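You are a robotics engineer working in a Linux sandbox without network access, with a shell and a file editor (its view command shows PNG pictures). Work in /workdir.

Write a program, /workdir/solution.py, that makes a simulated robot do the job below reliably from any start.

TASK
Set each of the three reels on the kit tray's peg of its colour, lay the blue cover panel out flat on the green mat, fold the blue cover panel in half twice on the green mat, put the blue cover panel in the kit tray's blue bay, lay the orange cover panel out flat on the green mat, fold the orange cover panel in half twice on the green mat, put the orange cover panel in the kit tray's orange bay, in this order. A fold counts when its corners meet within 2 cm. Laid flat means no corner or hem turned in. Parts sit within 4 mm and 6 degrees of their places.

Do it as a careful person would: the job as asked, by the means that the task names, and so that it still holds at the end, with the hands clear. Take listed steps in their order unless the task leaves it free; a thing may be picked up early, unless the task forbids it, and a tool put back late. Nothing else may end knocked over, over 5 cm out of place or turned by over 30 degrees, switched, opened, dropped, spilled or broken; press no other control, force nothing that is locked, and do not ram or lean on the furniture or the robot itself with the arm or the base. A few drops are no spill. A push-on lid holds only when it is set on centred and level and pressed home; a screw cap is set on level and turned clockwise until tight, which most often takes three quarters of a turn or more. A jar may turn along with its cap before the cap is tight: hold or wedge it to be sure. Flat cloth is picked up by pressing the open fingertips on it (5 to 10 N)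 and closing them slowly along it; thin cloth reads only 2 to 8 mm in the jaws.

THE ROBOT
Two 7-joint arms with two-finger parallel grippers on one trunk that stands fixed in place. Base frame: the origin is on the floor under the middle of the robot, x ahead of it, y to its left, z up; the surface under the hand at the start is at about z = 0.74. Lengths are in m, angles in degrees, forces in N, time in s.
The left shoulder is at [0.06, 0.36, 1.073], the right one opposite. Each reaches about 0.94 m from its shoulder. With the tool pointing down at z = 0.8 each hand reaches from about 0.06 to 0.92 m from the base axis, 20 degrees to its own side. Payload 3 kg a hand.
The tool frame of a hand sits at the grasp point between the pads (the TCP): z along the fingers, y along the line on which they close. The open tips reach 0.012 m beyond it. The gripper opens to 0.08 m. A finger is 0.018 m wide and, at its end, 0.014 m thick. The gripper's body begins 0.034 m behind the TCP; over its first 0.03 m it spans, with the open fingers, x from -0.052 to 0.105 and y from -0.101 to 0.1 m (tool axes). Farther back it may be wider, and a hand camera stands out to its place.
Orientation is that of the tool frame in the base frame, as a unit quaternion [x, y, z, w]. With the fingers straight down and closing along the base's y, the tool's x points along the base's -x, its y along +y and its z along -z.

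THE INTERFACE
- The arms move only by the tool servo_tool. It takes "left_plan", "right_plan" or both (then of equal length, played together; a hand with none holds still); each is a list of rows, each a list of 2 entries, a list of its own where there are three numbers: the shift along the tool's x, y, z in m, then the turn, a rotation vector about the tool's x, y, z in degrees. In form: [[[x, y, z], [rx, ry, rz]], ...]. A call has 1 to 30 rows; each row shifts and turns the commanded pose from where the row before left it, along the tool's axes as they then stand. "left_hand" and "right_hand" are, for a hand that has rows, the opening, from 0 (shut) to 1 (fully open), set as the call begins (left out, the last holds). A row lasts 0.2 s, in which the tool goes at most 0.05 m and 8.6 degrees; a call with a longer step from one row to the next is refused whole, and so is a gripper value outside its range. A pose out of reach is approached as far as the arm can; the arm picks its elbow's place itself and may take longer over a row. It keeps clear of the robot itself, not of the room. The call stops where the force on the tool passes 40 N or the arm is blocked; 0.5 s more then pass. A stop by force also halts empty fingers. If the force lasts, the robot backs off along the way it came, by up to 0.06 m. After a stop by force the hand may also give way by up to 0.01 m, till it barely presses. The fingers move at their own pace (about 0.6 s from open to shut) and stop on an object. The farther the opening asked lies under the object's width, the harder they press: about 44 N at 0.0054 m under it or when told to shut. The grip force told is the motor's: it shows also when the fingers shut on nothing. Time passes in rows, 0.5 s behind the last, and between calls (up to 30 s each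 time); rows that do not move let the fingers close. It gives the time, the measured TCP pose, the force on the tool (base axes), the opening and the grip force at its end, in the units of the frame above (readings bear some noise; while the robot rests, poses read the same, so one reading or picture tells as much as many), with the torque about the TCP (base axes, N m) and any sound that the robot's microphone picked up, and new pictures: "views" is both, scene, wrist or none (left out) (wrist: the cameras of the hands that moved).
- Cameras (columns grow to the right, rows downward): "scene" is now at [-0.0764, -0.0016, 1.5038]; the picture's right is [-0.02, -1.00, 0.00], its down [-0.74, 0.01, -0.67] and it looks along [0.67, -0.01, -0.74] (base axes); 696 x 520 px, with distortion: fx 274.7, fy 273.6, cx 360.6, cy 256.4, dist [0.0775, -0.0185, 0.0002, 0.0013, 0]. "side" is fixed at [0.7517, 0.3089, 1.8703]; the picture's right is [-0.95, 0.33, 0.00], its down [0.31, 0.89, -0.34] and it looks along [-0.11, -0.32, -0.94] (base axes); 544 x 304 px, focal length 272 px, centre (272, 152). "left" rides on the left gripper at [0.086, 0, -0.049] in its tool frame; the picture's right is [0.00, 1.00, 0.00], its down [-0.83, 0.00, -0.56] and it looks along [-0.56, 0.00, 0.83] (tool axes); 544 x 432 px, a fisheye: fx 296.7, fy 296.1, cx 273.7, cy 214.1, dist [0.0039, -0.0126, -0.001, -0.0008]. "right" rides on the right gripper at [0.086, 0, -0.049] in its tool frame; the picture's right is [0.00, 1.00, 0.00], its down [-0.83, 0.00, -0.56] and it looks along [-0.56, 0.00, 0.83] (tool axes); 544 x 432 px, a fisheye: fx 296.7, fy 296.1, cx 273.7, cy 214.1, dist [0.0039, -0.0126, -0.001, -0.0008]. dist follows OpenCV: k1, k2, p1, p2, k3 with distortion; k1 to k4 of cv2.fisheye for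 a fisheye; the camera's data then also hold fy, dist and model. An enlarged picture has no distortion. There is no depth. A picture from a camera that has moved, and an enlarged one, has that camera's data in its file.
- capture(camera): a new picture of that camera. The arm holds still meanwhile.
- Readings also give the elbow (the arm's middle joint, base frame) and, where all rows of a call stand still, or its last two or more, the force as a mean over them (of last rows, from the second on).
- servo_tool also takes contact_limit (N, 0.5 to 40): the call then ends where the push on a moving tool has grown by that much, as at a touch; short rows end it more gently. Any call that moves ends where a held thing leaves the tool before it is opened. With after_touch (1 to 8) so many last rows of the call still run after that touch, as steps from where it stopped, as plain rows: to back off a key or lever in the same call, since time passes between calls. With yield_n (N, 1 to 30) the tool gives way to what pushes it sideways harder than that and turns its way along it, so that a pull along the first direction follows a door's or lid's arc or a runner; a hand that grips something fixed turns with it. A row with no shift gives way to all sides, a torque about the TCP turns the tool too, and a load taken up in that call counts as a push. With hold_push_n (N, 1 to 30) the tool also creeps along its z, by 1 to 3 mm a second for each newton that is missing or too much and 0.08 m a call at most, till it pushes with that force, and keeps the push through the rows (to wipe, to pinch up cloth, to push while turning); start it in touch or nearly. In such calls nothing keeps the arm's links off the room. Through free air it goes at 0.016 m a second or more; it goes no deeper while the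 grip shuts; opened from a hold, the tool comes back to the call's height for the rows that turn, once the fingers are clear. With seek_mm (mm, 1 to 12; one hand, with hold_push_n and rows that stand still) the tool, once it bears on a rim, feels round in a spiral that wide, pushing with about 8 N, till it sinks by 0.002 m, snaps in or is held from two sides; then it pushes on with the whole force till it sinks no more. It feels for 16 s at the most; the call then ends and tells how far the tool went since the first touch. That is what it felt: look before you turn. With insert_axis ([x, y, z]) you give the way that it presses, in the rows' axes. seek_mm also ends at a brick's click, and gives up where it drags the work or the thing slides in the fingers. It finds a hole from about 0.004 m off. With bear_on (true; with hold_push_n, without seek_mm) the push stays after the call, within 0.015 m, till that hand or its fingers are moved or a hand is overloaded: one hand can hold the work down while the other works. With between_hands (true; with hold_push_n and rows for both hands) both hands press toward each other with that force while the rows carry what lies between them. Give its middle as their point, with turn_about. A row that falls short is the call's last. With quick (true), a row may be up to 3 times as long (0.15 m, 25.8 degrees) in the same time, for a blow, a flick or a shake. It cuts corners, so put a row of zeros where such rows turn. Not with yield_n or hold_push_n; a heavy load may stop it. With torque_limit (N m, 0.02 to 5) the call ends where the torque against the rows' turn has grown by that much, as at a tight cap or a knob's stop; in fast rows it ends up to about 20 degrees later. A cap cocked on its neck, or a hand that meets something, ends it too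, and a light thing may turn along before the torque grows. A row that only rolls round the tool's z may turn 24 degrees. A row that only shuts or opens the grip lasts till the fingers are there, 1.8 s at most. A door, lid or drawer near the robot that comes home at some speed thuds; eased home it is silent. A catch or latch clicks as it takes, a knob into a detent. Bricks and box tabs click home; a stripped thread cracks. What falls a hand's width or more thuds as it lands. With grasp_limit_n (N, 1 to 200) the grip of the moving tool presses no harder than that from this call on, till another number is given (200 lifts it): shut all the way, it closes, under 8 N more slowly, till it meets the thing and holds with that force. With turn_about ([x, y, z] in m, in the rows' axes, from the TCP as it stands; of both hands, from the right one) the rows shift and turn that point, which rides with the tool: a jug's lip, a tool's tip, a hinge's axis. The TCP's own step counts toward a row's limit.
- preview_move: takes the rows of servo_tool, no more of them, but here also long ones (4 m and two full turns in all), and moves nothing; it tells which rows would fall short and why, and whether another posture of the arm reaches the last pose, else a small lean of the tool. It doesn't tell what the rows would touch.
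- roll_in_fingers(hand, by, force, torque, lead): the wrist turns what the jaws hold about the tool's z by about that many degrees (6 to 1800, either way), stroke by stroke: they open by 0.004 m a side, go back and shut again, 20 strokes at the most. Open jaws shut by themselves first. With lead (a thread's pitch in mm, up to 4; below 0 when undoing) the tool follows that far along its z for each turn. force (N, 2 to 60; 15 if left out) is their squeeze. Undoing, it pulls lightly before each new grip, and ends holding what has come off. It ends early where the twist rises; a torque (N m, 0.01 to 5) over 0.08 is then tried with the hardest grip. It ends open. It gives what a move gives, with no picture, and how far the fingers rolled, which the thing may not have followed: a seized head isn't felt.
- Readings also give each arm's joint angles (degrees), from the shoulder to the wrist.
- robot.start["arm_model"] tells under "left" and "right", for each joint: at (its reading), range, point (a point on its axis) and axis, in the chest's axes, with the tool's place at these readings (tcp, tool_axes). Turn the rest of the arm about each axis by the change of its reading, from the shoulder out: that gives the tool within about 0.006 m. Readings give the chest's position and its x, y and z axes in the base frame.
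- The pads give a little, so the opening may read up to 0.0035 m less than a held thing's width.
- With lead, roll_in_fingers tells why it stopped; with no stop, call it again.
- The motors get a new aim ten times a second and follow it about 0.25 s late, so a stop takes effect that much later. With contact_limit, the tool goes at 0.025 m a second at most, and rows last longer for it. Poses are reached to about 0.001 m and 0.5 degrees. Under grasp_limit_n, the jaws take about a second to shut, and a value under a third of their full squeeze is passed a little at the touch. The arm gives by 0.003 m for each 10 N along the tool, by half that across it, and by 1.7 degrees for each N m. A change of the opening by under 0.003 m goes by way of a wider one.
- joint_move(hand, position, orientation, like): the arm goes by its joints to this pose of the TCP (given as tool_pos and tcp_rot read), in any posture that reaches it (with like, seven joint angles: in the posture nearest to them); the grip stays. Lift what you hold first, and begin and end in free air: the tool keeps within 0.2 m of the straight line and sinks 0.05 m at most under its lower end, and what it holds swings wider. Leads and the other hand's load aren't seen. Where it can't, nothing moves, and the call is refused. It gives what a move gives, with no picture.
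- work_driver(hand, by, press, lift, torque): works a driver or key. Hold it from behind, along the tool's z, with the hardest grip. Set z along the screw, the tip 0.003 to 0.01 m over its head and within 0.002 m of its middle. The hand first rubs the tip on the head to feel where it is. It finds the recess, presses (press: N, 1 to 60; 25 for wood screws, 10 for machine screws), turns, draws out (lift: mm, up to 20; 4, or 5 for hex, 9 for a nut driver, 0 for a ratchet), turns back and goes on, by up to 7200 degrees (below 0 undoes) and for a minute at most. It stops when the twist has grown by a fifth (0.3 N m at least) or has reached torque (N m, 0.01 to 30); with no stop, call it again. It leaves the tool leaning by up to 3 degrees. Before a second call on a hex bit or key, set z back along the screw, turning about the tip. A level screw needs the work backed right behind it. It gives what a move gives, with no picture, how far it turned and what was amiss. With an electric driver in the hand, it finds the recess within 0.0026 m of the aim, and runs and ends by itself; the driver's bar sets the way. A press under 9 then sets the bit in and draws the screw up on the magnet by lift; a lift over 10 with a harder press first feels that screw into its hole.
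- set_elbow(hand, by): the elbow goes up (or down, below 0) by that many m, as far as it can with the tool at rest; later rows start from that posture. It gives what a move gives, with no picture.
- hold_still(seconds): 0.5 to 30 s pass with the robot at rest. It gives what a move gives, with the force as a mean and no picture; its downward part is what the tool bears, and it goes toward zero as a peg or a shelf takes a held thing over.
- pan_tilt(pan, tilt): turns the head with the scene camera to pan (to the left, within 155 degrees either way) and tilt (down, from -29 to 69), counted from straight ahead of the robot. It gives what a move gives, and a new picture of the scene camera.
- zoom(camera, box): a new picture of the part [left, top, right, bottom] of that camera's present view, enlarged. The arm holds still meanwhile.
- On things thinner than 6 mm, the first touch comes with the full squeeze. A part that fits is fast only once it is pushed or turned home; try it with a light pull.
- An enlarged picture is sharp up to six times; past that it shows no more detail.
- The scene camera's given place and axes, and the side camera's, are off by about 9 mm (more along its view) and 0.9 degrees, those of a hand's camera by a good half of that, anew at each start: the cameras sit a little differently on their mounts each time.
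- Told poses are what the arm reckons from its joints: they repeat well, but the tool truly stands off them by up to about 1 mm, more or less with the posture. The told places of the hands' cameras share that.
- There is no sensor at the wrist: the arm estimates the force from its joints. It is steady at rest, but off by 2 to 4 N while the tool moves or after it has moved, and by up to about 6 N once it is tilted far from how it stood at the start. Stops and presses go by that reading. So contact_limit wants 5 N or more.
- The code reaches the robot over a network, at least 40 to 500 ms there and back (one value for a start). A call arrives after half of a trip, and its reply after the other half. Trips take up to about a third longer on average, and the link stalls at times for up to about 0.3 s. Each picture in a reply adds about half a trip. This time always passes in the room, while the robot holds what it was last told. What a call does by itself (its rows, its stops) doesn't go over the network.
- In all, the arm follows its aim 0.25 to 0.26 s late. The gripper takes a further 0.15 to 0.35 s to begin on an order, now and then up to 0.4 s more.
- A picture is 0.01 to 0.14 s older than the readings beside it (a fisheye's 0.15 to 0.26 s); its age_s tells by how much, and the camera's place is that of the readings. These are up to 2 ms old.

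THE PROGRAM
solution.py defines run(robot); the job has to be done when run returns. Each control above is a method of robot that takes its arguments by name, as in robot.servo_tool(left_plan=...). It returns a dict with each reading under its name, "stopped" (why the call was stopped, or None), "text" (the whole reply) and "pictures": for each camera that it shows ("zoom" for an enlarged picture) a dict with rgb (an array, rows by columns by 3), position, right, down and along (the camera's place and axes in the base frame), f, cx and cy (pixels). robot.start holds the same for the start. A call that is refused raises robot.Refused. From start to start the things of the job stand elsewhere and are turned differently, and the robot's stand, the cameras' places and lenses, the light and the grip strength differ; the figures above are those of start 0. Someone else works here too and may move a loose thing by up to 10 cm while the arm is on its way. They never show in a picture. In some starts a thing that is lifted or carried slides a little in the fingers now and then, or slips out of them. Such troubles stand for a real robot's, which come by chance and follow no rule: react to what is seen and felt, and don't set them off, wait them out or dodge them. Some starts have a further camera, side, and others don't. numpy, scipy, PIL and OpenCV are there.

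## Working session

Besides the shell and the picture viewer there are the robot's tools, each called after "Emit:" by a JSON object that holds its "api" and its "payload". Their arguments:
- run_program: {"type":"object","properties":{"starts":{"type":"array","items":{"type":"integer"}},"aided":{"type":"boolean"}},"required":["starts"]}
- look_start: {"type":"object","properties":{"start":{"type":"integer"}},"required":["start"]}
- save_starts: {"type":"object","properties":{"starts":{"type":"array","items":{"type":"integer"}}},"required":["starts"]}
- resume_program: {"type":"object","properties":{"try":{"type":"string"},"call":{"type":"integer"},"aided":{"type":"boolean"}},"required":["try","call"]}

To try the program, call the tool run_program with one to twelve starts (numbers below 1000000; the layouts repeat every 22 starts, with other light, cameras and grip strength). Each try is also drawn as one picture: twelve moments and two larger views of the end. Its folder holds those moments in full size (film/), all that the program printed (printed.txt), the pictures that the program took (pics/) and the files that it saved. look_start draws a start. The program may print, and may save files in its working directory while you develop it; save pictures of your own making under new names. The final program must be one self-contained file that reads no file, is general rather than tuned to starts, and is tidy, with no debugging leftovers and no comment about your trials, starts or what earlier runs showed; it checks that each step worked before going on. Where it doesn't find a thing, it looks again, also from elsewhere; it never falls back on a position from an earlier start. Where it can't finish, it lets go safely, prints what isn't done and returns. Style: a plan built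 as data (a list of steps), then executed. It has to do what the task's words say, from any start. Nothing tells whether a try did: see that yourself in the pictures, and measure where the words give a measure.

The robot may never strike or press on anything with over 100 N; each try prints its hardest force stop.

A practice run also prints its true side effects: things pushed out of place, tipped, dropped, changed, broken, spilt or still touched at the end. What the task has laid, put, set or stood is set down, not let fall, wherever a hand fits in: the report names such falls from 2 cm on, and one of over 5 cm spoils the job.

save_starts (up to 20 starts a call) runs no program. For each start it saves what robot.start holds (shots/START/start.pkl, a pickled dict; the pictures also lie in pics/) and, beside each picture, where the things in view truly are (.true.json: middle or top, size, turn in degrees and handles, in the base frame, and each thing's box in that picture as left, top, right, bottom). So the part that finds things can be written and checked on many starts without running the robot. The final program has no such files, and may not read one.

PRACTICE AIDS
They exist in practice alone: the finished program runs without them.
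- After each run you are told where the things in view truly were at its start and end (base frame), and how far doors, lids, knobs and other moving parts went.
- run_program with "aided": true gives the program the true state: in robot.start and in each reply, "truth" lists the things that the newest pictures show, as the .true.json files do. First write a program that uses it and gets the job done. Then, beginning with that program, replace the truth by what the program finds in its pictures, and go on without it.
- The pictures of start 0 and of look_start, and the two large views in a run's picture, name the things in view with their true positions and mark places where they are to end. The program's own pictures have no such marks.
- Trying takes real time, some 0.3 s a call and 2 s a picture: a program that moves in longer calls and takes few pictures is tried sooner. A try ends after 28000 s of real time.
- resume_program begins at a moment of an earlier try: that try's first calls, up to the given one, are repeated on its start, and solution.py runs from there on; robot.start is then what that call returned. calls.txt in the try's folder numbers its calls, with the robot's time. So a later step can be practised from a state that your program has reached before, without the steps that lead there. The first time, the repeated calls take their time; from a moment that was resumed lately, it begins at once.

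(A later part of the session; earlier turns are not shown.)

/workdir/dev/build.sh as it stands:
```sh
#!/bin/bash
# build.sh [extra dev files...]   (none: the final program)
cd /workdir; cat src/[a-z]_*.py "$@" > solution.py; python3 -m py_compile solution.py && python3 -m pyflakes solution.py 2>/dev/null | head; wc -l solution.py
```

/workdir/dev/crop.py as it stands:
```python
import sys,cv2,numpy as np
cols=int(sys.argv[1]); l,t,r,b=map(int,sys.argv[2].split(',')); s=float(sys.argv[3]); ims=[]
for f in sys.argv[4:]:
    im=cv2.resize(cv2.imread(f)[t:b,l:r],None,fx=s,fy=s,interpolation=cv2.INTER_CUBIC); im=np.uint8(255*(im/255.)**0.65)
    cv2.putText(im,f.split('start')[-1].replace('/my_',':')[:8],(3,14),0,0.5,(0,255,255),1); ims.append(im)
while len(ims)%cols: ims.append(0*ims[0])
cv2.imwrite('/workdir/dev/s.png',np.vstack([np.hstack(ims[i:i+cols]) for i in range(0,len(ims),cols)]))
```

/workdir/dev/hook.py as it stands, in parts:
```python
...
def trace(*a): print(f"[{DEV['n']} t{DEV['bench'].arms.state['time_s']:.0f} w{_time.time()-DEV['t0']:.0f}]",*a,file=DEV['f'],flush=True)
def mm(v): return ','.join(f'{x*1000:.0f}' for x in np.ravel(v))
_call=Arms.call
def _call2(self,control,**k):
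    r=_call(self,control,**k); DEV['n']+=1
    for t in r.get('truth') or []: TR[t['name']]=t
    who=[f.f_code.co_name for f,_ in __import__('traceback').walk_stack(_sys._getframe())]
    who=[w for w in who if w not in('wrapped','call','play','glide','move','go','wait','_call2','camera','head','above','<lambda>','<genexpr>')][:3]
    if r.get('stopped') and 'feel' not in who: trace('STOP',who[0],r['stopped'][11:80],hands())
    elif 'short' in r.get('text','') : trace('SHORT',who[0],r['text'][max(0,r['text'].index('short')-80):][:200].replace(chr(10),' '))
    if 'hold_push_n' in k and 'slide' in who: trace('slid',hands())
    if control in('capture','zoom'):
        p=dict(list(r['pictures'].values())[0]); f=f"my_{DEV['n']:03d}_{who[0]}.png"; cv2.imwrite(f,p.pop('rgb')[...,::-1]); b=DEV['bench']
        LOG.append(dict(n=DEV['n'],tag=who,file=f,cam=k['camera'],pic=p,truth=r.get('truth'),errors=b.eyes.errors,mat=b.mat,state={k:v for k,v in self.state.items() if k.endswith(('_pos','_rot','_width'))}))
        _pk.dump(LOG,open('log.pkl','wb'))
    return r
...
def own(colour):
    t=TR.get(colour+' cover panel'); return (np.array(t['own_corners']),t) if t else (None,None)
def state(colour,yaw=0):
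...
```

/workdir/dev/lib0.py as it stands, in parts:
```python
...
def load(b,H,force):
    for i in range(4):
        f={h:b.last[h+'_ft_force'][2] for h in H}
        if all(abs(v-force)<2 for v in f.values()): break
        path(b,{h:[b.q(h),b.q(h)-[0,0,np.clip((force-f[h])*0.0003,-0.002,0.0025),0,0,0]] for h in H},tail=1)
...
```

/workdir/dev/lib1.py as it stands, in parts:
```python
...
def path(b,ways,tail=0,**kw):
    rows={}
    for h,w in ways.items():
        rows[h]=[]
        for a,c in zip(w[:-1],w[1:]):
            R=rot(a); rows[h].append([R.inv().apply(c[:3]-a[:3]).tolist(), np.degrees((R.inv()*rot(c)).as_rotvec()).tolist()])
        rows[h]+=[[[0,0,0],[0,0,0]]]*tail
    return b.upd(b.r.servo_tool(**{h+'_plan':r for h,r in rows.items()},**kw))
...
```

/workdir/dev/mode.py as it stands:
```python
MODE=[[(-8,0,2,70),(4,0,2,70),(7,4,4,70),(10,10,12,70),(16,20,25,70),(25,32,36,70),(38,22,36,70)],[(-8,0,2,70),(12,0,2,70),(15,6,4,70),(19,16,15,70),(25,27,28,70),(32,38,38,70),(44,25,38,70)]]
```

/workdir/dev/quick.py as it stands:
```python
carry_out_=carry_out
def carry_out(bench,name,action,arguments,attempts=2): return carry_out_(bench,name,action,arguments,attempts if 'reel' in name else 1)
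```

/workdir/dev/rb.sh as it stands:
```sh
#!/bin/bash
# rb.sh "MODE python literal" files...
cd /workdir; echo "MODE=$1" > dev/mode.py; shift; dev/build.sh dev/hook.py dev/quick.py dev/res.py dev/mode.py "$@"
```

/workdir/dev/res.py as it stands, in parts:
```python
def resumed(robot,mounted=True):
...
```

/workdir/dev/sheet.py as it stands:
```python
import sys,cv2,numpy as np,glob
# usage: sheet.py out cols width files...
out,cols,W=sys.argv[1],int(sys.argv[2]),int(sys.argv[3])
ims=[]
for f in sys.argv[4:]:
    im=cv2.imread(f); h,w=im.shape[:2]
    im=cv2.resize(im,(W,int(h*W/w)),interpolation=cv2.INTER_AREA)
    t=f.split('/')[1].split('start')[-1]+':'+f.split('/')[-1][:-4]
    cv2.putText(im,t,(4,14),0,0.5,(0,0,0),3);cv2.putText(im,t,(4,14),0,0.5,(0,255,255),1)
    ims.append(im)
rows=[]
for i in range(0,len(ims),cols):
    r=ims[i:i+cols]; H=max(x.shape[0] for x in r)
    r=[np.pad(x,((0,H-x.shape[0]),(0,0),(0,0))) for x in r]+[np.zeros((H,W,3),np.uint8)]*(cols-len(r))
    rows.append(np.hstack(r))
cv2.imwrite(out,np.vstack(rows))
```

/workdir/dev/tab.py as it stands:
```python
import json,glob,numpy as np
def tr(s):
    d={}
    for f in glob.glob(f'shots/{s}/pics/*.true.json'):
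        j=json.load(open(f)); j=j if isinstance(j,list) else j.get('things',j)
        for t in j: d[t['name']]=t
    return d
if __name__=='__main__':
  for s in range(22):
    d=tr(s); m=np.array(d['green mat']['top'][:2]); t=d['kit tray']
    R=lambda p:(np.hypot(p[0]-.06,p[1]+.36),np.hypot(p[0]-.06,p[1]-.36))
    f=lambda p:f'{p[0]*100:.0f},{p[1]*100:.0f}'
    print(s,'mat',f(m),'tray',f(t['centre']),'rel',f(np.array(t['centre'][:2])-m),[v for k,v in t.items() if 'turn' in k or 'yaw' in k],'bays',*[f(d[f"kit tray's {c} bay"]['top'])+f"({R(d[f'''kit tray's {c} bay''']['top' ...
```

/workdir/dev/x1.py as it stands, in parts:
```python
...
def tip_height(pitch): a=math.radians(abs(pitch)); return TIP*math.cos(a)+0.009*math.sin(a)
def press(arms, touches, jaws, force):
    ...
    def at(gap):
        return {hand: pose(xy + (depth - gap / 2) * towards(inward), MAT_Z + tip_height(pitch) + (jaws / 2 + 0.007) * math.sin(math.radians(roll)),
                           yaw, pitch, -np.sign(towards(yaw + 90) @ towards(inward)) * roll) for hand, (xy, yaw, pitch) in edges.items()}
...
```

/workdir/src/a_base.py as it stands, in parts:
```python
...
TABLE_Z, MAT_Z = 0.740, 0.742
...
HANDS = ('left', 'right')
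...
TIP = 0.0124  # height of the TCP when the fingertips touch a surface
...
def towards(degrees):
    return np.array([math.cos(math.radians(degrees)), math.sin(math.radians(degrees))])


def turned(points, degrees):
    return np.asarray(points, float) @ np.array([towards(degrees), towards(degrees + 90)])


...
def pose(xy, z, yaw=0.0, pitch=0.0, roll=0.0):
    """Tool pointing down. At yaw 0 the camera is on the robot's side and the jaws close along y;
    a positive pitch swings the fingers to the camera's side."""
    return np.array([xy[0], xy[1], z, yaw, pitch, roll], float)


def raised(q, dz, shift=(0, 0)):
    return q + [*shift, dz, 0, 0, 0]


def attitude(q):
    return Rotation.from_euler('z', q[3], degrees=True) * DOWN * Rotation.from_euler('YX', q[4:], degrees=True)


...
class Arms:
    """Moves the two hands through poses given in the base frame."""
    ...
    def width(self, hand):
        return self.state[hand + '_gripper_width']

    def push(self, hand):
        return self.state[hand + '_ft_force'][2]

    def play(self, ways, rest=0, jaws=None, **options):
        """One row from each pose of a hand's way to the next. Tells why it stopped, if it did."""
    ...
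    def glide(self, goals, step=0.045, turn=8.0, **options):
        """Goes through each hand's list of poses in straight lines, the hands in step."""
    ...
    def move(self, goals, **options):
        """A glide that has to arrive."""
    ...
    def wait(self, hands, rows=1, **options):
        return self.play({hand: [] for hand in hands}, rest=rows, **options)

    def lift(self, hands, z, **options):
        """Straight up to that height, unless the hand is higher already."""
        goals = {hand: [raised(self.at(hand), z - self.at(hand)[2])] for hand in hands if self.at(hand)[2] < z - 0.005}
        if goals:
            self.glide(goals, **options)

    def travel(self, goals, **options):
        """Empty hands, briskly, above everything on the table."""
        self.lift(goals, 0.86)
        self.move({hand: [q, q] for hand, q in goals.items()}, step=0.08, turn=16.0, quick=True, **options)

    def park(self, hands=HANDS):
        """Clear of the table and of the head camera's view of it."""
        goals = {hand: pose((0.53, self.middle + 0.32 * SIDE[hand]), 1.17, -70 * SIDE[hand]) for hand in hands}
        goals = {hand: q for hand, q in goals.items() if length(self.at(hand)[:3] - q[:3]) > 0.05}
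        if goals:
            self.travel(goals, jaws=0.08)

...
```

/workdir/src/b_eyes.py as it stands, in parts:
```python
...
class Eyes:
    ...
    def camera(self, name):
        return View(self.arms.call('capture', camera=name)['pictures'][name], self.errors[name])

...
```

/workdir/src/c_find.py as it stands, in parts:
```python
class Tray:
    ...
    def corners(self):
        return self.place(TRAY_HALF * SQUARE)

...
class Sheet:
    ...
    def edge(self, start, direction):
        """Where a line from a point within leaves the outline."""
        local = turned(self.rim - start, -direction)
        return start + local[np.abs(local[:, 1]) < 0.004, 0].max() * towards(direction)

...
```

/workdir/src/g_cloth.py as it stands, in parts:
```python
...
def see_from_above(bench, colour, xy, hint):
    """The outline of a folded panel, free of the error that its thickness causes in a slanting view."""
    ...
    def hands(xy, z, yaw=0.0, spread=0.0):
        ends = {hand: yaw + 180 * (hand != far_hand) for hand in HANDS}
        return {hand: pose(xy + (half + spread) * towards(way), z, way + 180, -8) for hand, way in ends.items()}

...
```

```bash
cd /workdir; cat runs/051_start62/printed.txt; cat runs/051_start62/trace.txt; cat dev/res.py; cat dev/x2.py; nproc; python3 -c "import mujoco" 2>&1
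```

```text
b H near -9,4 far -9,1 ang -0.2 top12
A (4, 0, 2, 70) 292,-24,1 283,-21,0 4,-22,0 10,-23,2 F5 
A (7, 4, 4, 70) 292,-24,1 283,-21,0 8,-21,2 11,-22,4 F2 
A (10, 10, 12, 70) 292,-24,1 283,-21,0 10,-21,12 14,-22,14 F1 
A (16, 20, 25, 70) 292,-24,1 283,-21,0 19,-16,25 24,-16,26 F1 
A (25, 32, 36, 70) 292,-24,1 283,-21,0 3,-21,2 10,-23,4 F3 
A (38, 22, 36, 70) 292,-24,1 283,-21,0 3,-21,2 10,-23,4 F3 
H near -9,3 far -7,2 ang -0.4 top12
B (12, 0, 2, 70) 291,-20,1 282,-17,0 11,-22,2 14,-23,6 F4 
B (15, 6, 4, 70) 291,-20,1 282,-17,0 15,-21,8 18,-23,9 F1 
B (19, 16, 15, 70) 291,-20,1 282,-17,0 20,-19,23 22,-20,25 F-0 
B (25, 27, 28, 70) 291,-20,1 282,-17,0 3,-21,3 10,-23,6 F2 
B (32, 38, 38, 70) 291,-20,1 282,-17,0 3,-21,3 10,-23,6 F4 
B (44, 25, 38, 70) 291,-20,1 282,-17,0 3,-21,3 10,-23,6 F4 
H near -9,3 far -7,2 ang -0.6 top12
[3 t167 w609] above blue @-2,10 yaw -0.4 size 302,178 area 0.508 | H near -9,4 far -9,1 ang -0.2 top12
[8 t175 w625] press l:114,72,13 y-90 r0.66 F5 w69.9 Ml 0.22>0.06 F0 3.4 roll 1.70
[8 t175 w625] dz -0
[28 t194 w719] press l:113,71,14 y-91 r0.66 F5 w69.9 Ml 0.41>0.37 F0 3.0 roll 1.94
[28 t194 w719] dz 0


def resumed(robot,mounted=True):
    robot.start.setdefault('pictures',{}); robot.start['pictures']['scene']=robot.capture(camera='scene')['pictures']['scene']
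    b=Bench(robot); b.mat=np.array([0.490427412459846, -0.08581980260318398]); b.table=b.mat+TABLE_FROM_MAT; b.arms.middle=b.mat[1]
    b.eyes.errors={k:np.array(v) for k,v in {'left': [0.0024900300247225177, -0.0017205180958478538, 0.001647905987934847, 0.005473880300700815, -0.009759245348355126, 0.00040605957097362587], 'right': [-0.0006051279788348205, 0.0035329367306845905, 0.003660594422997078, -0.01066729283159939, -0.00040943733165872486, 0.005994574731897861], 'scene': [-0.003536370336550044, 0.0003682025974002167, 0.003631837428693646, 0.009892620603772172, 0.011932606955503253, -0.009703405496171526]}.items()}
    b.arms.call('capture',camera='scene')
    t=TR['kit tray']; o=np.array(TR["kit tray's orange bay"]['top'][:2]); c=np.array(t['centre'][:2]); b.tray=Tray(c,heading(o-c)-90)
    if mounted: b.mounted=set(REELS)
    return b


def pat(bench, spots, layers, force=14, jaws=0.08, floor=MAT_Z):
    """spots: (xy, yaw)"""
    arms=bench.arms; z=floor+TIP+layers*LAYER
    arms.alone('right', pose(spots[0][0],0.86,spots[0][1]), jaws=jaws)
    for xy,yaw in spots:
        q=pose(xy,z,yaw)
        arms.glide({'right':[raised(q,0.035),raised(q,0.035),raised(q,0.018),raised(q,0.008),raised(q,0.003),q,raised(q,-force*GIVE)]},rest=2)
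        trace('pat',hands())
        arms.glide({'right':[raised(q,0.035)]})
def carry(bench,colour,way,quarter,F,along_bay=False,endat=0.14,iron_out=True):
    """held at the edge that faces `way`; F = cloth length below the fingertips"""
    arms=bench.arms; side=np.sign(BAY_AT[colour]); held=arms.at('right')
    end,out=bench.tray.place((0,side*endat)),bench.tray.yaw+90*side
    if along_bay:
        out=min((bench.tray.yaw,bench.tray.yaw+180),key=lambda o:twist('right',pose(end,0,o+quarter))); end=bench.tray.place((0,BAY_AT[colour]))+(F-0.085)*towards(out)
    at = lambda back, up: pose(end - back * towards(out), BAY_Z + bench.rise(bench.tray) + 0.018 + up, out + quarter)
    high = 0.85 + F
    arms.go('right', pose(held[:2] - 0.01 * towards(way), 0.80, held[3]), pose(held[:2] - 0.06 * towards(way), high, held[3]), step=0.025)
    peek(bench,' hang',colour,way,at=bench.mat+(0.1,0))
    arms.go('right', at(F*0.9,high-0.762), step=0.025)
    arms.go('right', at(F*0.9,F*1.15), at(F*0.5,F*0.85), at(F*0.15,F*0.45), at(0,F*0.12), at(0,0), step=0.02); peek(bench,' down',colour,out,at=end)
    arms.go('right', raised(at(0, 0), 0, 0.022 * towards(out)), step=0.01, jaws=0.05)
    bench.picked.clear()
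    arms.lift(['right'], 0.86)
    return see_from_above(bench, colour, bench.tray.place((0, BAY_AT[colour])), out), end, out
def run(robot):
    bench=resumed(robot); arms=bench.arms; colour='blue'
    packet=see_from_above(bench,colour,bench.mat+(0.04,0),0); u=towards(packet.yaw); n=towards(packet.yaw+90)
    def best_quarter(edge,way):
        end,out=bay_grip(bench.tray,colour)
        return min((90, -90), key=lambda q: max(twist('right', pose(edge, 0, way + q)), twist('right', pose(end, 0, out + q))))
    try:
        if 'iron' in MODE:
            c=packet.edge(packet.middle,packet.yaw+180)+0.016*u
            pat(bench,[(c+s*n,packet.yaw) for s in (0,0.03,-0.03)],4)
            packet=see_from_above(bench,colour,packet.middle,0)
        if 'T1' in MODE or 'T2' in MODE or 'T3' in MODE:
            way=packet.yaw+(180 if 'T1' in MODE else 0 if 'T2' in MODE else 90); edge=packet.edge(packet.middle,way); q=best_quarter(edge,way); depth=0.044
            scoop2(bench,{'right':(edge,way+q,0)},way+180,depth,2.4); peek(bench,' held',colour,0,'right')
            packet,end,out=carry(bench,colour,way,q,(0.175 if 'T3' in MODE else 0.145)-depth,'T3' in MODE)
        if 'T4' in MODE:
            way=packet.yaw+180; edge=packet.edge(packet.middle,way); q=min((0,180),key=lambda q:twist('right',pose(edge,0,way+q)))
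            t=pose(edge+0.014*u,MAT_Z+TIP+4*LAYER,way+q); arms.alone('right',raised(t,0.1),jaws=0.055)
            pinch(bench,{'right':t}); peek(bench,' held',colour,0,'right')
            packet,end,out=carry(bench,colour,way,q,0.125,endat=0.165)
    except Trouble as t: print('TROUBLE',t)
2
```

```bash
cd /workdir
cat > dev/x4.py <<'EOF'


def finger(edge, inward, yaw, pitch, u, h, lean, gap, floor=MAT_Z):
    """pose that puts the outer finger's tip u within the edge and h above the floor"""
    side=np.sign(towards(yaw+90)@towards(inward)); q=pose(edge+u*towards(inward),floor+h+tip_height(pitch)-TIP*math.cos(math.radians(pitch)),yaw,pitch,-side*lean)
    q[:3]+=attitude(q).apply((0,side*gap/2,-TIP)); return q
def rel(colour,o,yaw):
    C,t=own(colour); return ' '.join(mm([*turned(c[:2]-o[:2],-yaw),c[2]-.742]) for c in C)
PEEL=[(-8,0,2,50),(4,0,2,50),(7,4,4,50),(10,10,12,50),(16,19,20,50),(21,6,20,50)]
def peel2(bench,edges,inward,path=PEEL,look=(),colour='blue'):
    arms=bench.arms; lead=list(edges)[0]
    f=lambda u,h,l,g: {hand:finger(e,inward,yaw,pitch,u/1000,h/1000,l,g/1000) for hand,(e,yaw,pitch) in edges.items()}
    def show(tag):
        for hand in edges: bench.eyes.camera(hand)
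        print(tag,rel(colour,edges[lead][0],inward),*(f'F{arms.push(h):.0f} w{arms.width(h)*1000:.1f}' for h in edges))
    if len(edges)==1: arms.park([h for h in HANDS if h not in edges])
    arms.travel({hand: raised(q, 0.11, -0.05*(len(edges)-1)*towards(q[3])) for hand, q in f(*path[0]).items()}, jaws=path[0][3]/1000)
    press(arms,f(*path[0]),path[0][3]/1000,4); dz={h:arms.at(h)[2]-q[2] for h,q in f(*path[0]).items()}; trace('dz',mm(list(dz.values())))
    for i,p in enumerate(path[1:],1):
        s=arms.glide({hand:[raised(q,dz[hand]*(p[1]==0))] for hand,q in f(*p).items()},step=0.004,turn=4,rest=i in look)
        if i in look: show(p)
    u,h,l,g=path[-1]; bench.picked.update(f(u,h,l,0))
    gaps=np.linspace(g,0,5)
    for a,b in zip(gaps[:-1],gaps[1:]):
        arms.play({hand:[f(u,h,l,a)[hand],f(u,h,l,b)[hand]] for hand in edges},rest=1,jaws=b/1000,grasp_limit_n=200)
    arms.wait(edges,2,jaws=0); trace('peeled',hands())
    if 'end' in look: show('shut')
    return f
def classical(bench,colour,sheet,inside=0.020,bias=(0,0),path=PEEL,look=()):
    arms=bench.arms; u=towards(sheet.yaw); n=towards(sheet.yaw+90); corner=sheet.corners[2]; near=sheet.corners[3]; gap=0.131
    left=sheet.edge(corner-0.05*u-inside*n,sheet.yaw); right=sheet.edge(left-0.05*u-gap*n,sheet.yaw)
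    e={'left':(left,sheet.yaw-90,0),'right':(right,sheet.yaw+90,-18)}
    f=peel2(bench,e,sheet.yaw+180,path,look,colour)
    L=(corner-near)@u*1000; side=(near-corner)@n+bias[1]
    def both(stages,**k):
        arms.move({h:[raised(f(x,z,l,g)[h],0,n*side*min(1,x/L*1.3)) for x,z,l,g in stages] for h in e},**k)
    def show(tag):
        bench.eyes.camera('left'); print(tag,rel(colour,near,sheet.yaw),*(f'w{arms.width(h)*1000:.1f}' for h in e))
    E=L+bias[0]*1000
    both([(45,35,10,0),(E/2,E/2-28,0,0)],step=0.02,rest=1); show('top')
    both([(E-60,42,-10,0),(E-24,12,-20,0)],step=0.02,rest=1); show('down')
    both([(E-24,12,-20,0)],jaws=0.012,rest=2); 
    both([(E-10,14,-15,0),(E+15,20,-10,0)],step=0.008,jaws=0.04,rest=1); show('open')
    bench.picked.clear(); arms.lift(e,0.86)
    return near+0.07*u-0.085*n
def run(robot):
    bench=resumed(robot); arms=bench.arms; colour='blue'
    sheet=see_from_above(bench,colour,bench.mat+(0,0.02),0)
    mid=classical(bench,colour,sheet,look=(4,5,'end'))
    see_from_above(bench,colour,mid,0)
EOF
dev/rb.sh "0" dev/x1.py dev/x4.py
```

```text
1268 solution.py
```

Emit:
{"api": "resume_program", "payload": {"try": "047_start62", "call": 112, "aided": true}}

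```text
start 62: the program crashed; ended at 190 s after 25 calls; force stops 0; side effects: sk blue is still touched; picture: runs/052_start62/film.png
truly, at the start (base frame, m): kit tray middle [0.573, -0.461, 0.775], turned 93.0 degrees; orange thread reel middle [0.721, -0.237, 0.765], turned -95.0 degrees; blue thread reel middle [0.789, -0.08, 0.765], turned 156.0 degrees; elastic reel middle [0.707, -0.064, 0.757], turned -94.0 degrees; blue cover panel middle [0.401, 0.231, 0.738], its own corners [[0.272, 0.398, 0.693], [0.281, 0.058, 0.713], [0.547, 0.068, 0.742], [0.524, 0.409, 0.741]], 98% lying open; green mat top [0.49, -0.085, 0.742], turned -90.0 degrees; kit tray's blue bay top [0.688, -0.454, 0.744], turned 93.0 degrees; orange cover panel middle [0.664, 0.266, 0.741], its own corners [[0.789, 0.074, 0.74], [0.827, 0.413, 0.74], [0.548, 0.452, 0.741], [0.51, 0.113, 0.743]], 100% lying open; kit tray's orange bay top [0.458, -0.467, 0.744], turned 93.0 degrees
truly, at the end (base frame, m): kit tray middle [0.573, -0.461, 0.775], turned 93.0 degrees; orange thread reel middle [0.568, -0.383, 0.791], turned -102.0 degrees; blue thread reel middle [0.577, -0.539, 0.791], turned 153.0 degrees; elastic reel middle [0.573, -0.462, 0.783], turned 10.0 degrees; blue cover panel middle [0.456, -0.07, 0.774], its own corners [[0.331, 0.011, 0.742], [0.348, 0.008, 0.743], [0.485, -0.003, 0.871], [0.485, -0.003, 0.871]], 32% lying open; green mat top [0.49, -0.085, 0.742], turned -90.0 degrees; kit tray's blue bay top [0.689, -0.454, 0.744], turned 93.0 degrees; orange cover panel middle [0.766, 0.299, 0.74], its own corners [[0.918, 0.127, 0.74], [0.905, 0.468, 0.74], [0.623, 0.464, 0.741], [0.636, 0.125, 0.74]], 100% lying open; kit tray's orange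 bay top [0.458, -0.468, 0.744], turned 93.0 degrees
b H near -9,4 far -9,1 ang -0.2 top12
(16, 19, 20, 50) 291,-22,1 282,-19,0 18,-15,23 22,-16,26 F1 w50.2 F-1 w50.2
(21, 6, 20, 50) 290,-23,1 282,-19,0 28,-8,10 33,-12,16 F4 w50.2 F-0 w50.2
shut 289,-23,1 282,-19,0 18,-9,17 18,-9,18 F3 w1.9 F2 w1.5
Traceback (most recent call last):
  File "solution.py", line 1267, in run
    mid=classical(bench,colour,sheet,look=(4,5,'end'))
  File "solution.py", line 1258, in classical
    both([(45,35,10,0),(E/2,E/2-28,0,0)],step=0.02,rest=1); show('top')
    ~~~~^^^^^^^^^^^^^^^^^^^^^^^^^^^^^^^^^^^^^^^^^^^^^^^^^^
  File "solution.py", line 1254, in both
    arms.move({h:[raised(f(x,z,l,g)[h],0,n*side*min(1,x/L*1.3)) for x,z,l,g in stages] for h in e},**k)
    ~~~~~~~~~^^^^^^^^^^^^^^^^^^^^^^^^^^^^^^^^^^^^^^^^^^^^^^^^^^^^^^^^^^^^^^^^^^^^^^^^^^^^^^^^^^^^^^^^^^
  File "solution.py", line 171, in move
    raise Trouble(f'the {hand} hand fell short of {np.round(way[-1], 3)}')
<run_path>.Trouble: the right hand fell short of [  0.49   -0.145   0.874  89.604 -18.      0.   ]
```

```bash
cd /workdir; cat runs/052_start62/trace.txt; tail -5 runs/052_start62/calls.txt | cut -c1-600; ls runs/052_start62; rm -f dev/s.png; python3 dev/sheet.py dev/s.png 3 540 runs/052_start62/my_*show*.png
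```

```text
[3 t167 w9] above blue @-2,10 yaw -0.4 size 302,178 area 0.507 | H near -9,4 far -9,1 ang -0.2 top12
[7 t173 w31] press l:123,73,13 y-90 r0.67 F6 w49.8 r:129,-62,15 y90 r0.60 F2 w50.2 Ml 0.14>0.14 F0 2.4 roll 1.94 Mr 0.01>0.00 F0 -0.7 roll -2.09
[7 t173 w31] dz 0,0
[21 t187 w156] peeled l:122,74,18 y-90 r0.67 F3 w1.9 r:128,-64,20 y89 r0.60 F2 w1.5
133 186.0 s servo_tool
134 186.9 s servo_tool
135 187.0 s capture
136 187.1 s capture
137 189.8 s servo_tool
calls.txt
film
film.png
log.pkl
my_001_resumed.png
my_003_see_from_above.png
my_012_show.png
my_013_show.png
my_015_show.png
my_016_show.png
my_022_show.png
my_023_show.png
pics
printed.txt
solution.py
trace.txt
```

View /workdir/dev/s.png

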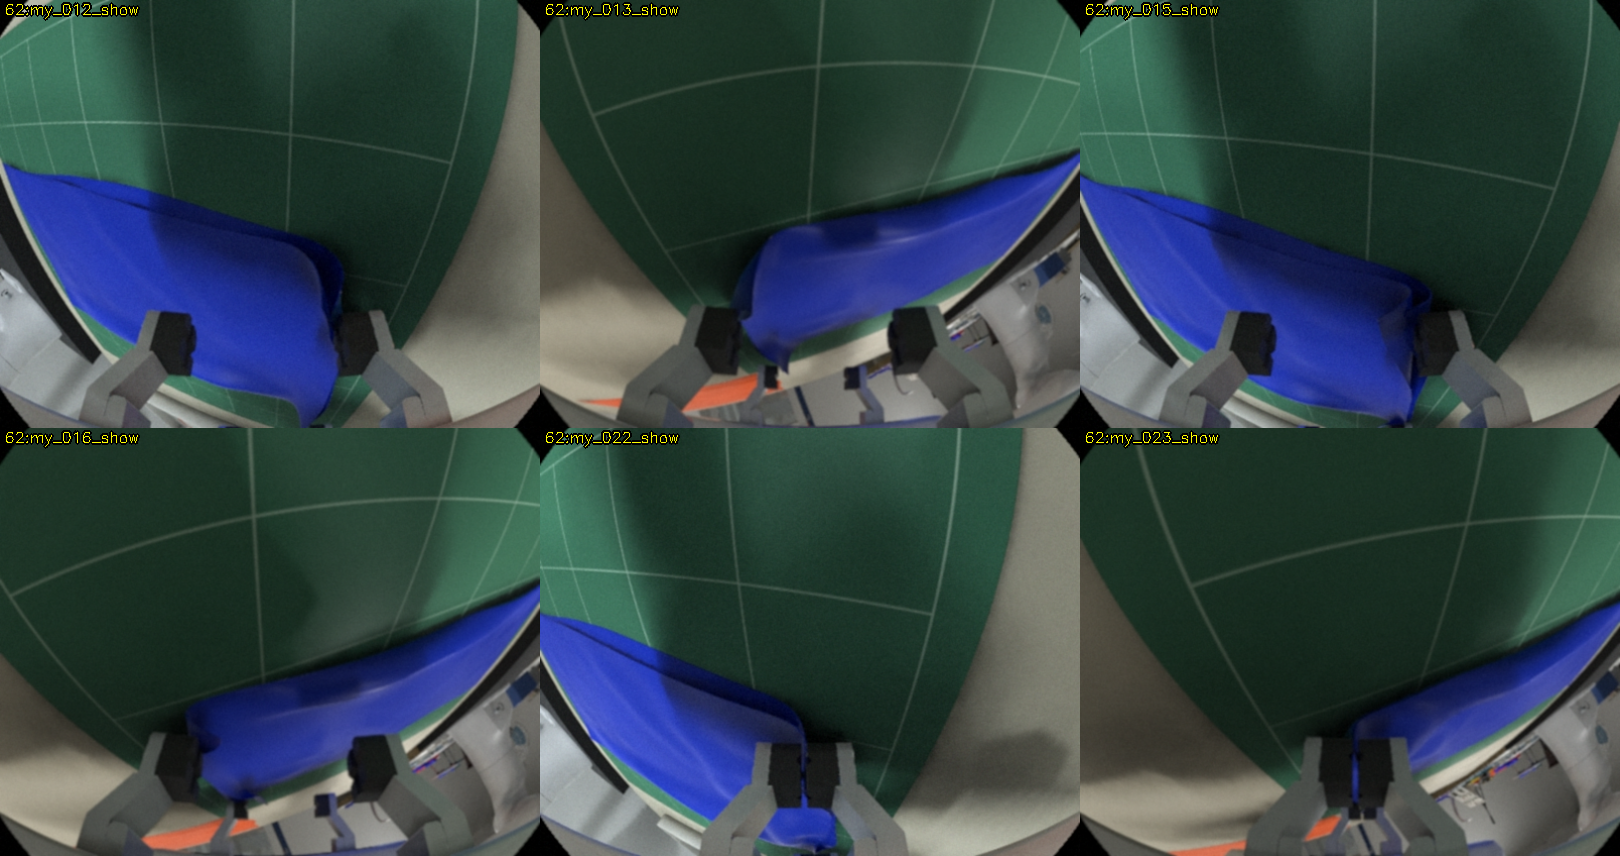

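```bash
cd /workdir; rm -f dev/s.png; python3 dev/crop.py 3 180,200,400,432 2.4 runs/052_start62/my_012_show.png runs/052_start62/my_015_show.png runs/052_start62/my_022_show.png; ls runs/052_start62/film runs/052_start62/pics | head -40; python3 - <<'EOF'
import pickle
L=pickle.load(open('/workdir/runs/052_start62/log.pkl','rb'))
print(L[-1]['state'])
EOF
```

```text
runs/052_start62/film:
00_165s.png
01_165s.png
02_166s.png
03_166s.png
04_166s.png
05_166s.png
06_174s.png
07_174s.png
08_184s.png
09_184s.png
10_190s.png
11_190s.png

runs/052_start62/pics:
137_right.json
137_right.png
138_scene.json
138_scene.png
139_scene.json
139_scene.png
141_right.json
141_right.png
151_left.json
151_left.png
152_right.json
152_right.png
154_left.json
154_left.png
155_right.json
155_right.png
162_left.json
162_left.png
163_right.json
163_right.png
{'left_tool_pos': [0.6125, -0.0118, 0.7597], 'left_tcp_rot': [0.698, 0.695, -0.124, -0.122], 'left_gripper_width': 0.0019, 'right_tool_pos': [0.6183, -0.1495, 0.7616], 'right_tcp_rot': [-0.663, 0.711, 0.231, -0.027], 'right_gripper_width': 0.0015}
```

View /workdir/dev/s.png

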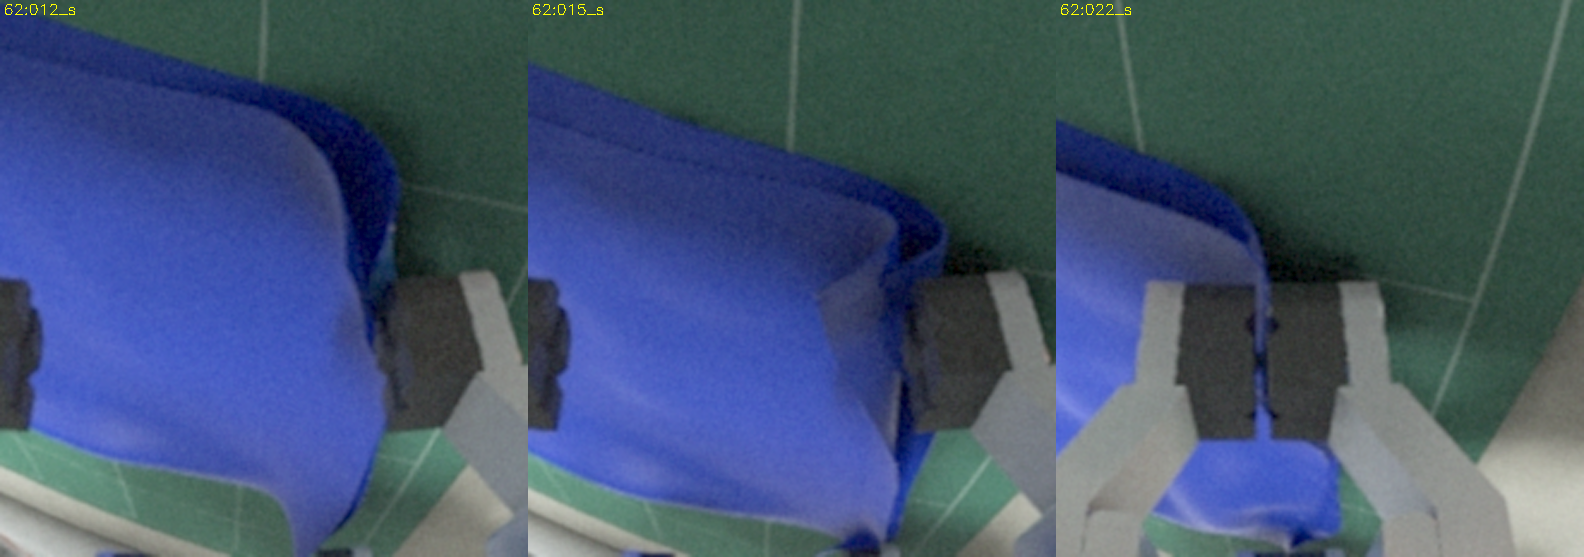

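View /workdir/runs/052_start62/film.png

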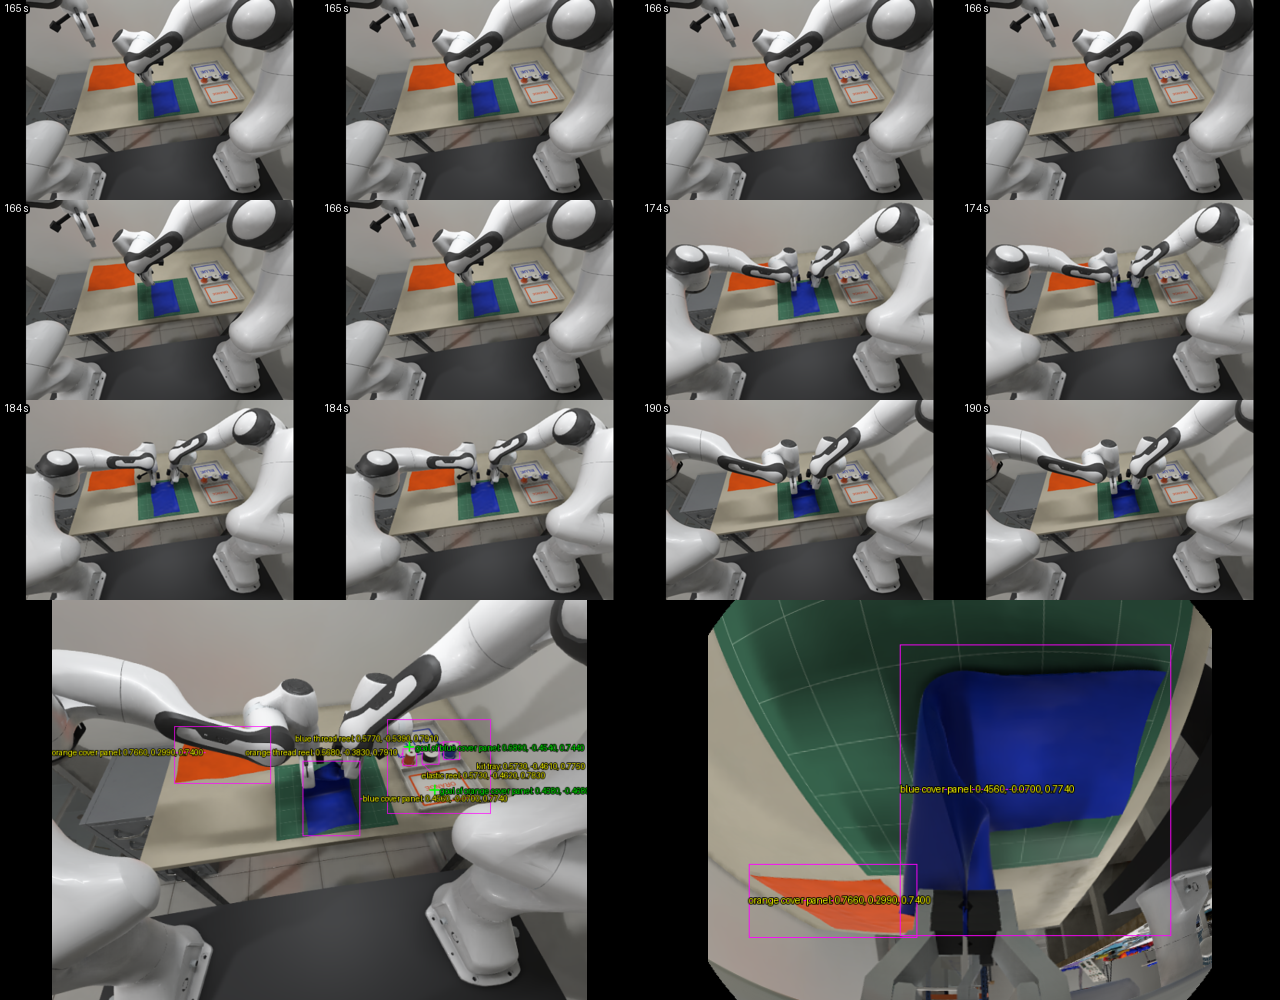

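```bash
cd /workdir; cut -c1-150 runs/047_start62/trace.txt; python3 dev/tab.py
```

```text
[10 t13 w19] == find the mat True
[17 t23 w32] take orange r:230,-152,40 y100 r0.67 F-0 w34.6
[25 t34 w51] mounted orange
[25 t34 w51] == set reel 1 of 3 on its peg True
[32 t43 w62] take black r:218,22,27 y-5 r0.71 F-2 w49.4
[42 t57 w81] mounted black
[42 t57 w81] == set reel 2 of 3 on its peg True
[50 t67 w93] take blue r:299,4,37 y201 r0.78 F-0 w34.6
[59 t78 w108] take blue r:269,-11,39 y96 r0.75 F-1 w35.7
[67 t91 w132] mounted blue
[67 t91 w132] == set reel 3 of 3 on its peg True
[69 t93 w135] see orange @178,350 yaw -8.2 size 295,346 area 0.986 diag 430,444 | F open 1.0 299,160,-2 337,499,-2 58,538,-1 20,199,1 top2
[73 t100 w150] press l:233,383,11 y-8 r0.67 F6 w80.2 Ml 0.11>0.26 F0 3.3 roll -0.12
[74 t102 w160] slid l:330,424,11 y0 r0.76 F8 w79.8
[76 t106 w166] slide True to 280,385 8
[77 t106 w168] see orange @279,383 yaw 0.7 size 294,346 area 0.987 diag 432,444 | F open 1.0 428,213,-2 415,554,-2 133,550,-1 146,211,-2 top0
[78 t106 w169] see blue @-94,314 yaw 5.1 size 294,350 area 0.983 diag 435,426 | F open 0.98 -218,484,-49 -209,144,-29 57,154,0 34,495,-1 top2
[83 t114 w182] press l:27,315,11 y5 r0.48 F7 w80.2 Ml 0.24>0.34 F0 1.9 roll -0.02
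[84 t116 w190] slid l:105,304,11 y0 r0.55 F7 w80.2
[86 t119 w194] slide True to -15,314 -5
[87 t119 w196] see blue @-17,320 yaw -2.8 size 296,349 area 0.996 diag 434,449 | F open 1.0 -154,497,-2 -161,156,0 121,142,0 128,484,-1 top1
[92 t127 w212] press r:-5,170,13 y87 r0.61 F5 w79.8 Mr 0.01>0.01 F0 -0.5 roll -0.00
[93 t133 w253] slid r:22,-147,13 y90 r0.47 F4 w79.8
[95 t136 w260] slide True to 0,-0 3
[96 t136 w262] see blue @3,3 yaw 0.4 size 298,351 area 1.015 diag 439,450 | F open 1.0 -143,174,0 -133,-168,0 149,-167,0 137,175,2 top2
[97 t136 w264] see blue @3,3 yaw 0.2 size 298,350 area 1.009 diag 439,451 | F open 1.0 -143,174,0 -133,-168,0 149,-167,0 137,175,2 top2
[103 t146 w284] press l:-113,1,14 y1 r0.55 F9 w54.7 r:137,5,14 y181 r0.63 F7 w54.7 Ml 0.21>0.35 F0 1.7 roll -0.04 Mr 0.32>0.20 F0 -0.6 roll 0.05
[105 t151 w308] pinch l:-113,1,14 y1 r0.55 F8 w1.9 r:138,5,14 y181 r0.63 F6 w1.9
[112 t165 w362] above blue @-2,8 yaw -0.5 size 302,177 area 0.506 | H near -9,4 far -9,1 ang -0.2 top12
[117 t173 w383] press l:120,71,13 y-90 r0.67 F6 w54.7 r:119,-60,15 y90 r0.59 F8 w54.3 Ml 0.11>0.09 F0 3.4 roll 1.30 Mr 0.19>0.21 F0 0.1 roll -1.39
[124 t182 w435] scoop l:95,71,14 y-91 r0.65 F5 w2.3 r:94,-60,15 y90 r0.57 F5 w3.0
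[126 t182 w439] gripped -243,24,1 -237,18,1 -0,11,14 -1,19,25
[129 t186 w471] hang -34,24,-264 -26,9,-265 0,12,1 -2,19,12
[131 t191 w498] flipped 36,30,0 38,12,5 -128,12,112 -130,20,123
[133 t193 w518] placed -1,9,0 1,-7,5 -44,-8,25 -46,-1,36
[138 t200 w539] above blue @39,12 yaw 1.9 size 150,183 area 0.258 | Q MAX 21 5,9,0 7,-7,4 -6,-2,8 -7,0,14 top25
[144 t208 w558] press r:-18,9,14 y92 r0.50 F7 w48.6 Mr -0.13>-0.13 F0 0.1 roll 2.19
[150 t215 w602] scoop r:6,11,14 y92 r0.52 F9 w11.0
[151 t215 w605]  held Q MAX 26 -2,14,0 10,-9,2 -3,-4,8 -4,-1,14 top28
[153 t217 w628]  hang Q MAX 81 -22,21,56 -14,-13,44 -6,2,72 43,-10,93 top200
[154 t222 w670] lean -0.5013937963372654
[156 t224 w688]  over Q MAX 58 26,-14,2 6,19,2 -6,-10,10 -25,5,24 top120
[158 t227 w722]  down Q MAX 39 11,-12,2 -6,23,2 -6,-10,19 1,-2,20 top51
[162 t233 w751] above blue @188,-387 yaw -4.8 size 142,182 area 0.212 | Q MAX 39 14,-10,2 -3,25,2 -8,-10,17 -3,-6,22 top40
0 mat 59,2 tray 66,-39 rel 7,-40 [120.0] bays 76,-33(70) 56,-45(50) | reels 60,-6(62/68) 89,-8(87/94) 88,2(90/88) | B -7,32 O 21,32
1 mat 44,-14 tray 57,-37 rel 13,-23 [-100.0] bays 46,-35(40) 69,-39(63) | reels 48,1(56/55) 78,-12(76/86) 69,-15(66/81) | B -8,33 O 15,34
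2 mat 44,6 tray 56,-32 rel 12,-39 [68.0] bays 66,-36(60) 45,-28(40) | reels 71,-1(73/75) 52,5(62/55) 52,-5(56/62) | B -8,34 O 17,32
3 mat 54,-4 tray 55,-21 rel 1,-18 [-4.0] bays 54,-32(48) 56,-9(56) | reels 82,-1(84/84) 72,7(79/72) 78,-12(76/87) | B -8,31 O 15,30
4 mat 49,2 tray 61,-38 rel 12,-40 [113.0] bays 72,-34(66) 50,-43(45) | reels 54,-13(53/69) 85,6(89/84) 83,-4(84/87) | B -8,32 O 20,35
5 mat 54,-4 tray 59,-38 rel 5,-35 [96.0] bays 71,-37(65) 48,-40(42) | reels 84,-3(85/87) 81,-14(78/90) 57,-11(57/69) | B -7,35 O 20,35
6 mat 44,-4 tray 60,-41 rel 16,-38 [-95.0] bays 49,-40(43) 72,-42(66) | reels 63,-15(61/77) 66,-8(66/74) 73,2(77/75) | B -8,34 O 18,33
7 mat 44,-4 tray 49,-41 rel 5,-37 [106.0] bays 60,-38(54) 38,-44(33) | reels 51,-16(49/69) 55,-3(59/62) 66,-11(65/76) | B -8,34 O 18,31
8 mat 54,-4 tray 60,-37 rel 6,-33 [-91.0] bays 48,-37(42) 71,-37(65) | reels 76,-4(77/80) 80,-13(78/89) 60,-14(58/74) | B -6,33 O 20,26
9 mat 49,2 tray 65,-32 rel 16,-33 [-132.0] bays 56,-24(52) 73,-39(67) | reels 70,16(83/67) 53,2(60/58) 76,2(80/78) | B -7,36 O 20,35
10 mat 59,-8 tray 70,-37 rel 10,-29 [92.0] bays 81,-37(75) 58,-38(52) | reels 85,-8(84/90) 78,-1(80/81) 61,-15(59/75) | B -8,30 O 17,30
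11 mat 49,2 tray 58,-39 rel 9,-41 [-100.0] bays 47,-37(41) 70,-41(64) | reels 44,-11(45/60) 74,-3(76/78) 58,-8(60/68) | B -7,35 O 18,32
12 mat 49,-8 tray 64,-47 rel 15,-38 [-97.0] bays 52,-46(47) 75,-48(70) | reels 75,-9(74/83) 60,-12(59/72) 49,-20(46/70) | B -6,35 O 17,37
13 mat 49,2 tray 54,-36 rel 5,-37 [-80.0] bays 43,-38(37) 66,-34(60) | reels 71,7(78/71) 58,-10(58/70) 50,-6(53/60) | B -8,36 O 21,27
14 mat 49,2 tray 60,-39 rel 11,-41 [93.0] bays 72,-39(66) 49,-40(43) | reels 78,-7(77/83) 71,-9(71/79) 51,-11(51/65) | B -7,35 O 20,34
15 mat 49,2 tray 50,-18 rel 1,-20 [-173.0] bays 48,-7(51) 51,-30(46) | reels 80,3(83/81) 69,-18(66/83) 76,-15(73/87) | B -8,35 O 17,33
16 mat 49,2 tray 59,-36 rel 10,-37 [-98.0] bays 47,-34(41) 70,-37(64) | reels 76,-7(76/82) 62,-15(60/75) 56,2(63/61) | B -7,37 O 15,26
17 mat 49,2 tray 62,-35 rel 14,-36 [113.0] bays 73,-30(67) 52,-39(46) | reels 47,-8(50/60) 55,2(62/59) 59,-11(59/71) | B -8,34 O 15,34
18 mat 49,-8 tray 57,-46 rel 8,-38 [93.0] bays 69,-45(63) 46,-47(41) | reels 72,-24(67/89) 79,-8(78/85) 71,-6(71/77) | B -9,32 O 17,35
19 mat 54,-4 tray 62,-36 rel 8,-32 [16.0] bays 65,-47(60) 59,-24(54) | reels 78,-9(77/85) 85,-6(84/89) 59,-0(64/64) | B -7,34 O 16,38
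20 mat 59,2 tray 70,-40 rel 11,-41 [117.0] bays 80,-34(74) 59,-45(54) | reels 84,-13(81/92) 88,10(94/86) 65,-1(68/70) | B -8,31 O 21,31
21 mat 49,2 tray 65,-37 rel 16,-39 [-97.0] bays 54,-36(48) 77,-39(71) | reels 48,-4(53/58) 44,-16(43/64) 75,-1(77/78) | B -8,34 O 20,26
```

```bash
cd /workdir; python3 - <<'EOF'
s=open('dev/hook.py').read()
s=s.replace("    r=_call(self,control,**k); DEV['n']+=1\n","    r=_call(self,control,**k); DEV['n']+=1\n    if control=='servo_tool': DEV['text']=r.get('text','')\n")
s+='''
_move=Arms.move
def _move2(self,goals,**k):
    try: _move(self,goals,**k)
    except Trouble as e: trace('MOVE',e,hands(),DEV['text'][:420].replace(chr(10),' '),[(self.state[h+'_joint angles'],self.state[h+'_elbow']) for h in goals]); raise
Arms.move=_move2
'''
open('dev/hook.py','w').write(s)
s=open('dev/x4.py').read()
s=s.replace("mid=classical(bench,colour,sheet,look=(4,5,'end'))","mid=classical(bench,colour,sheet,path=MODE,look=(len(MODE)-1,'end'))")
s=s.replace("        arms.move({h:[raised(f(x,z,l,g)[h],0,n*side*min(1,x/L*1.3)) for x,z,l,g in stages] for h in e},**k)","        try: arms.move({h:[raised(f(x,z,l,g)[h],0,n*side*min(1,x/L*1.3)) for x,z,l,g in stages] for h in e},**k)\n        except Trouble as t: print(t)")
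open('dev/x4.py','w').write(s)
EOF
dev/rb.sh "[(-8,0,2,44),(4,0,2,44),(7,4,4,44),(10,10,8,44),(16,17,10,44),(19,14,10,44)]" dev/x1.py dev/x4.py
```

```text
1276 solution.py
```

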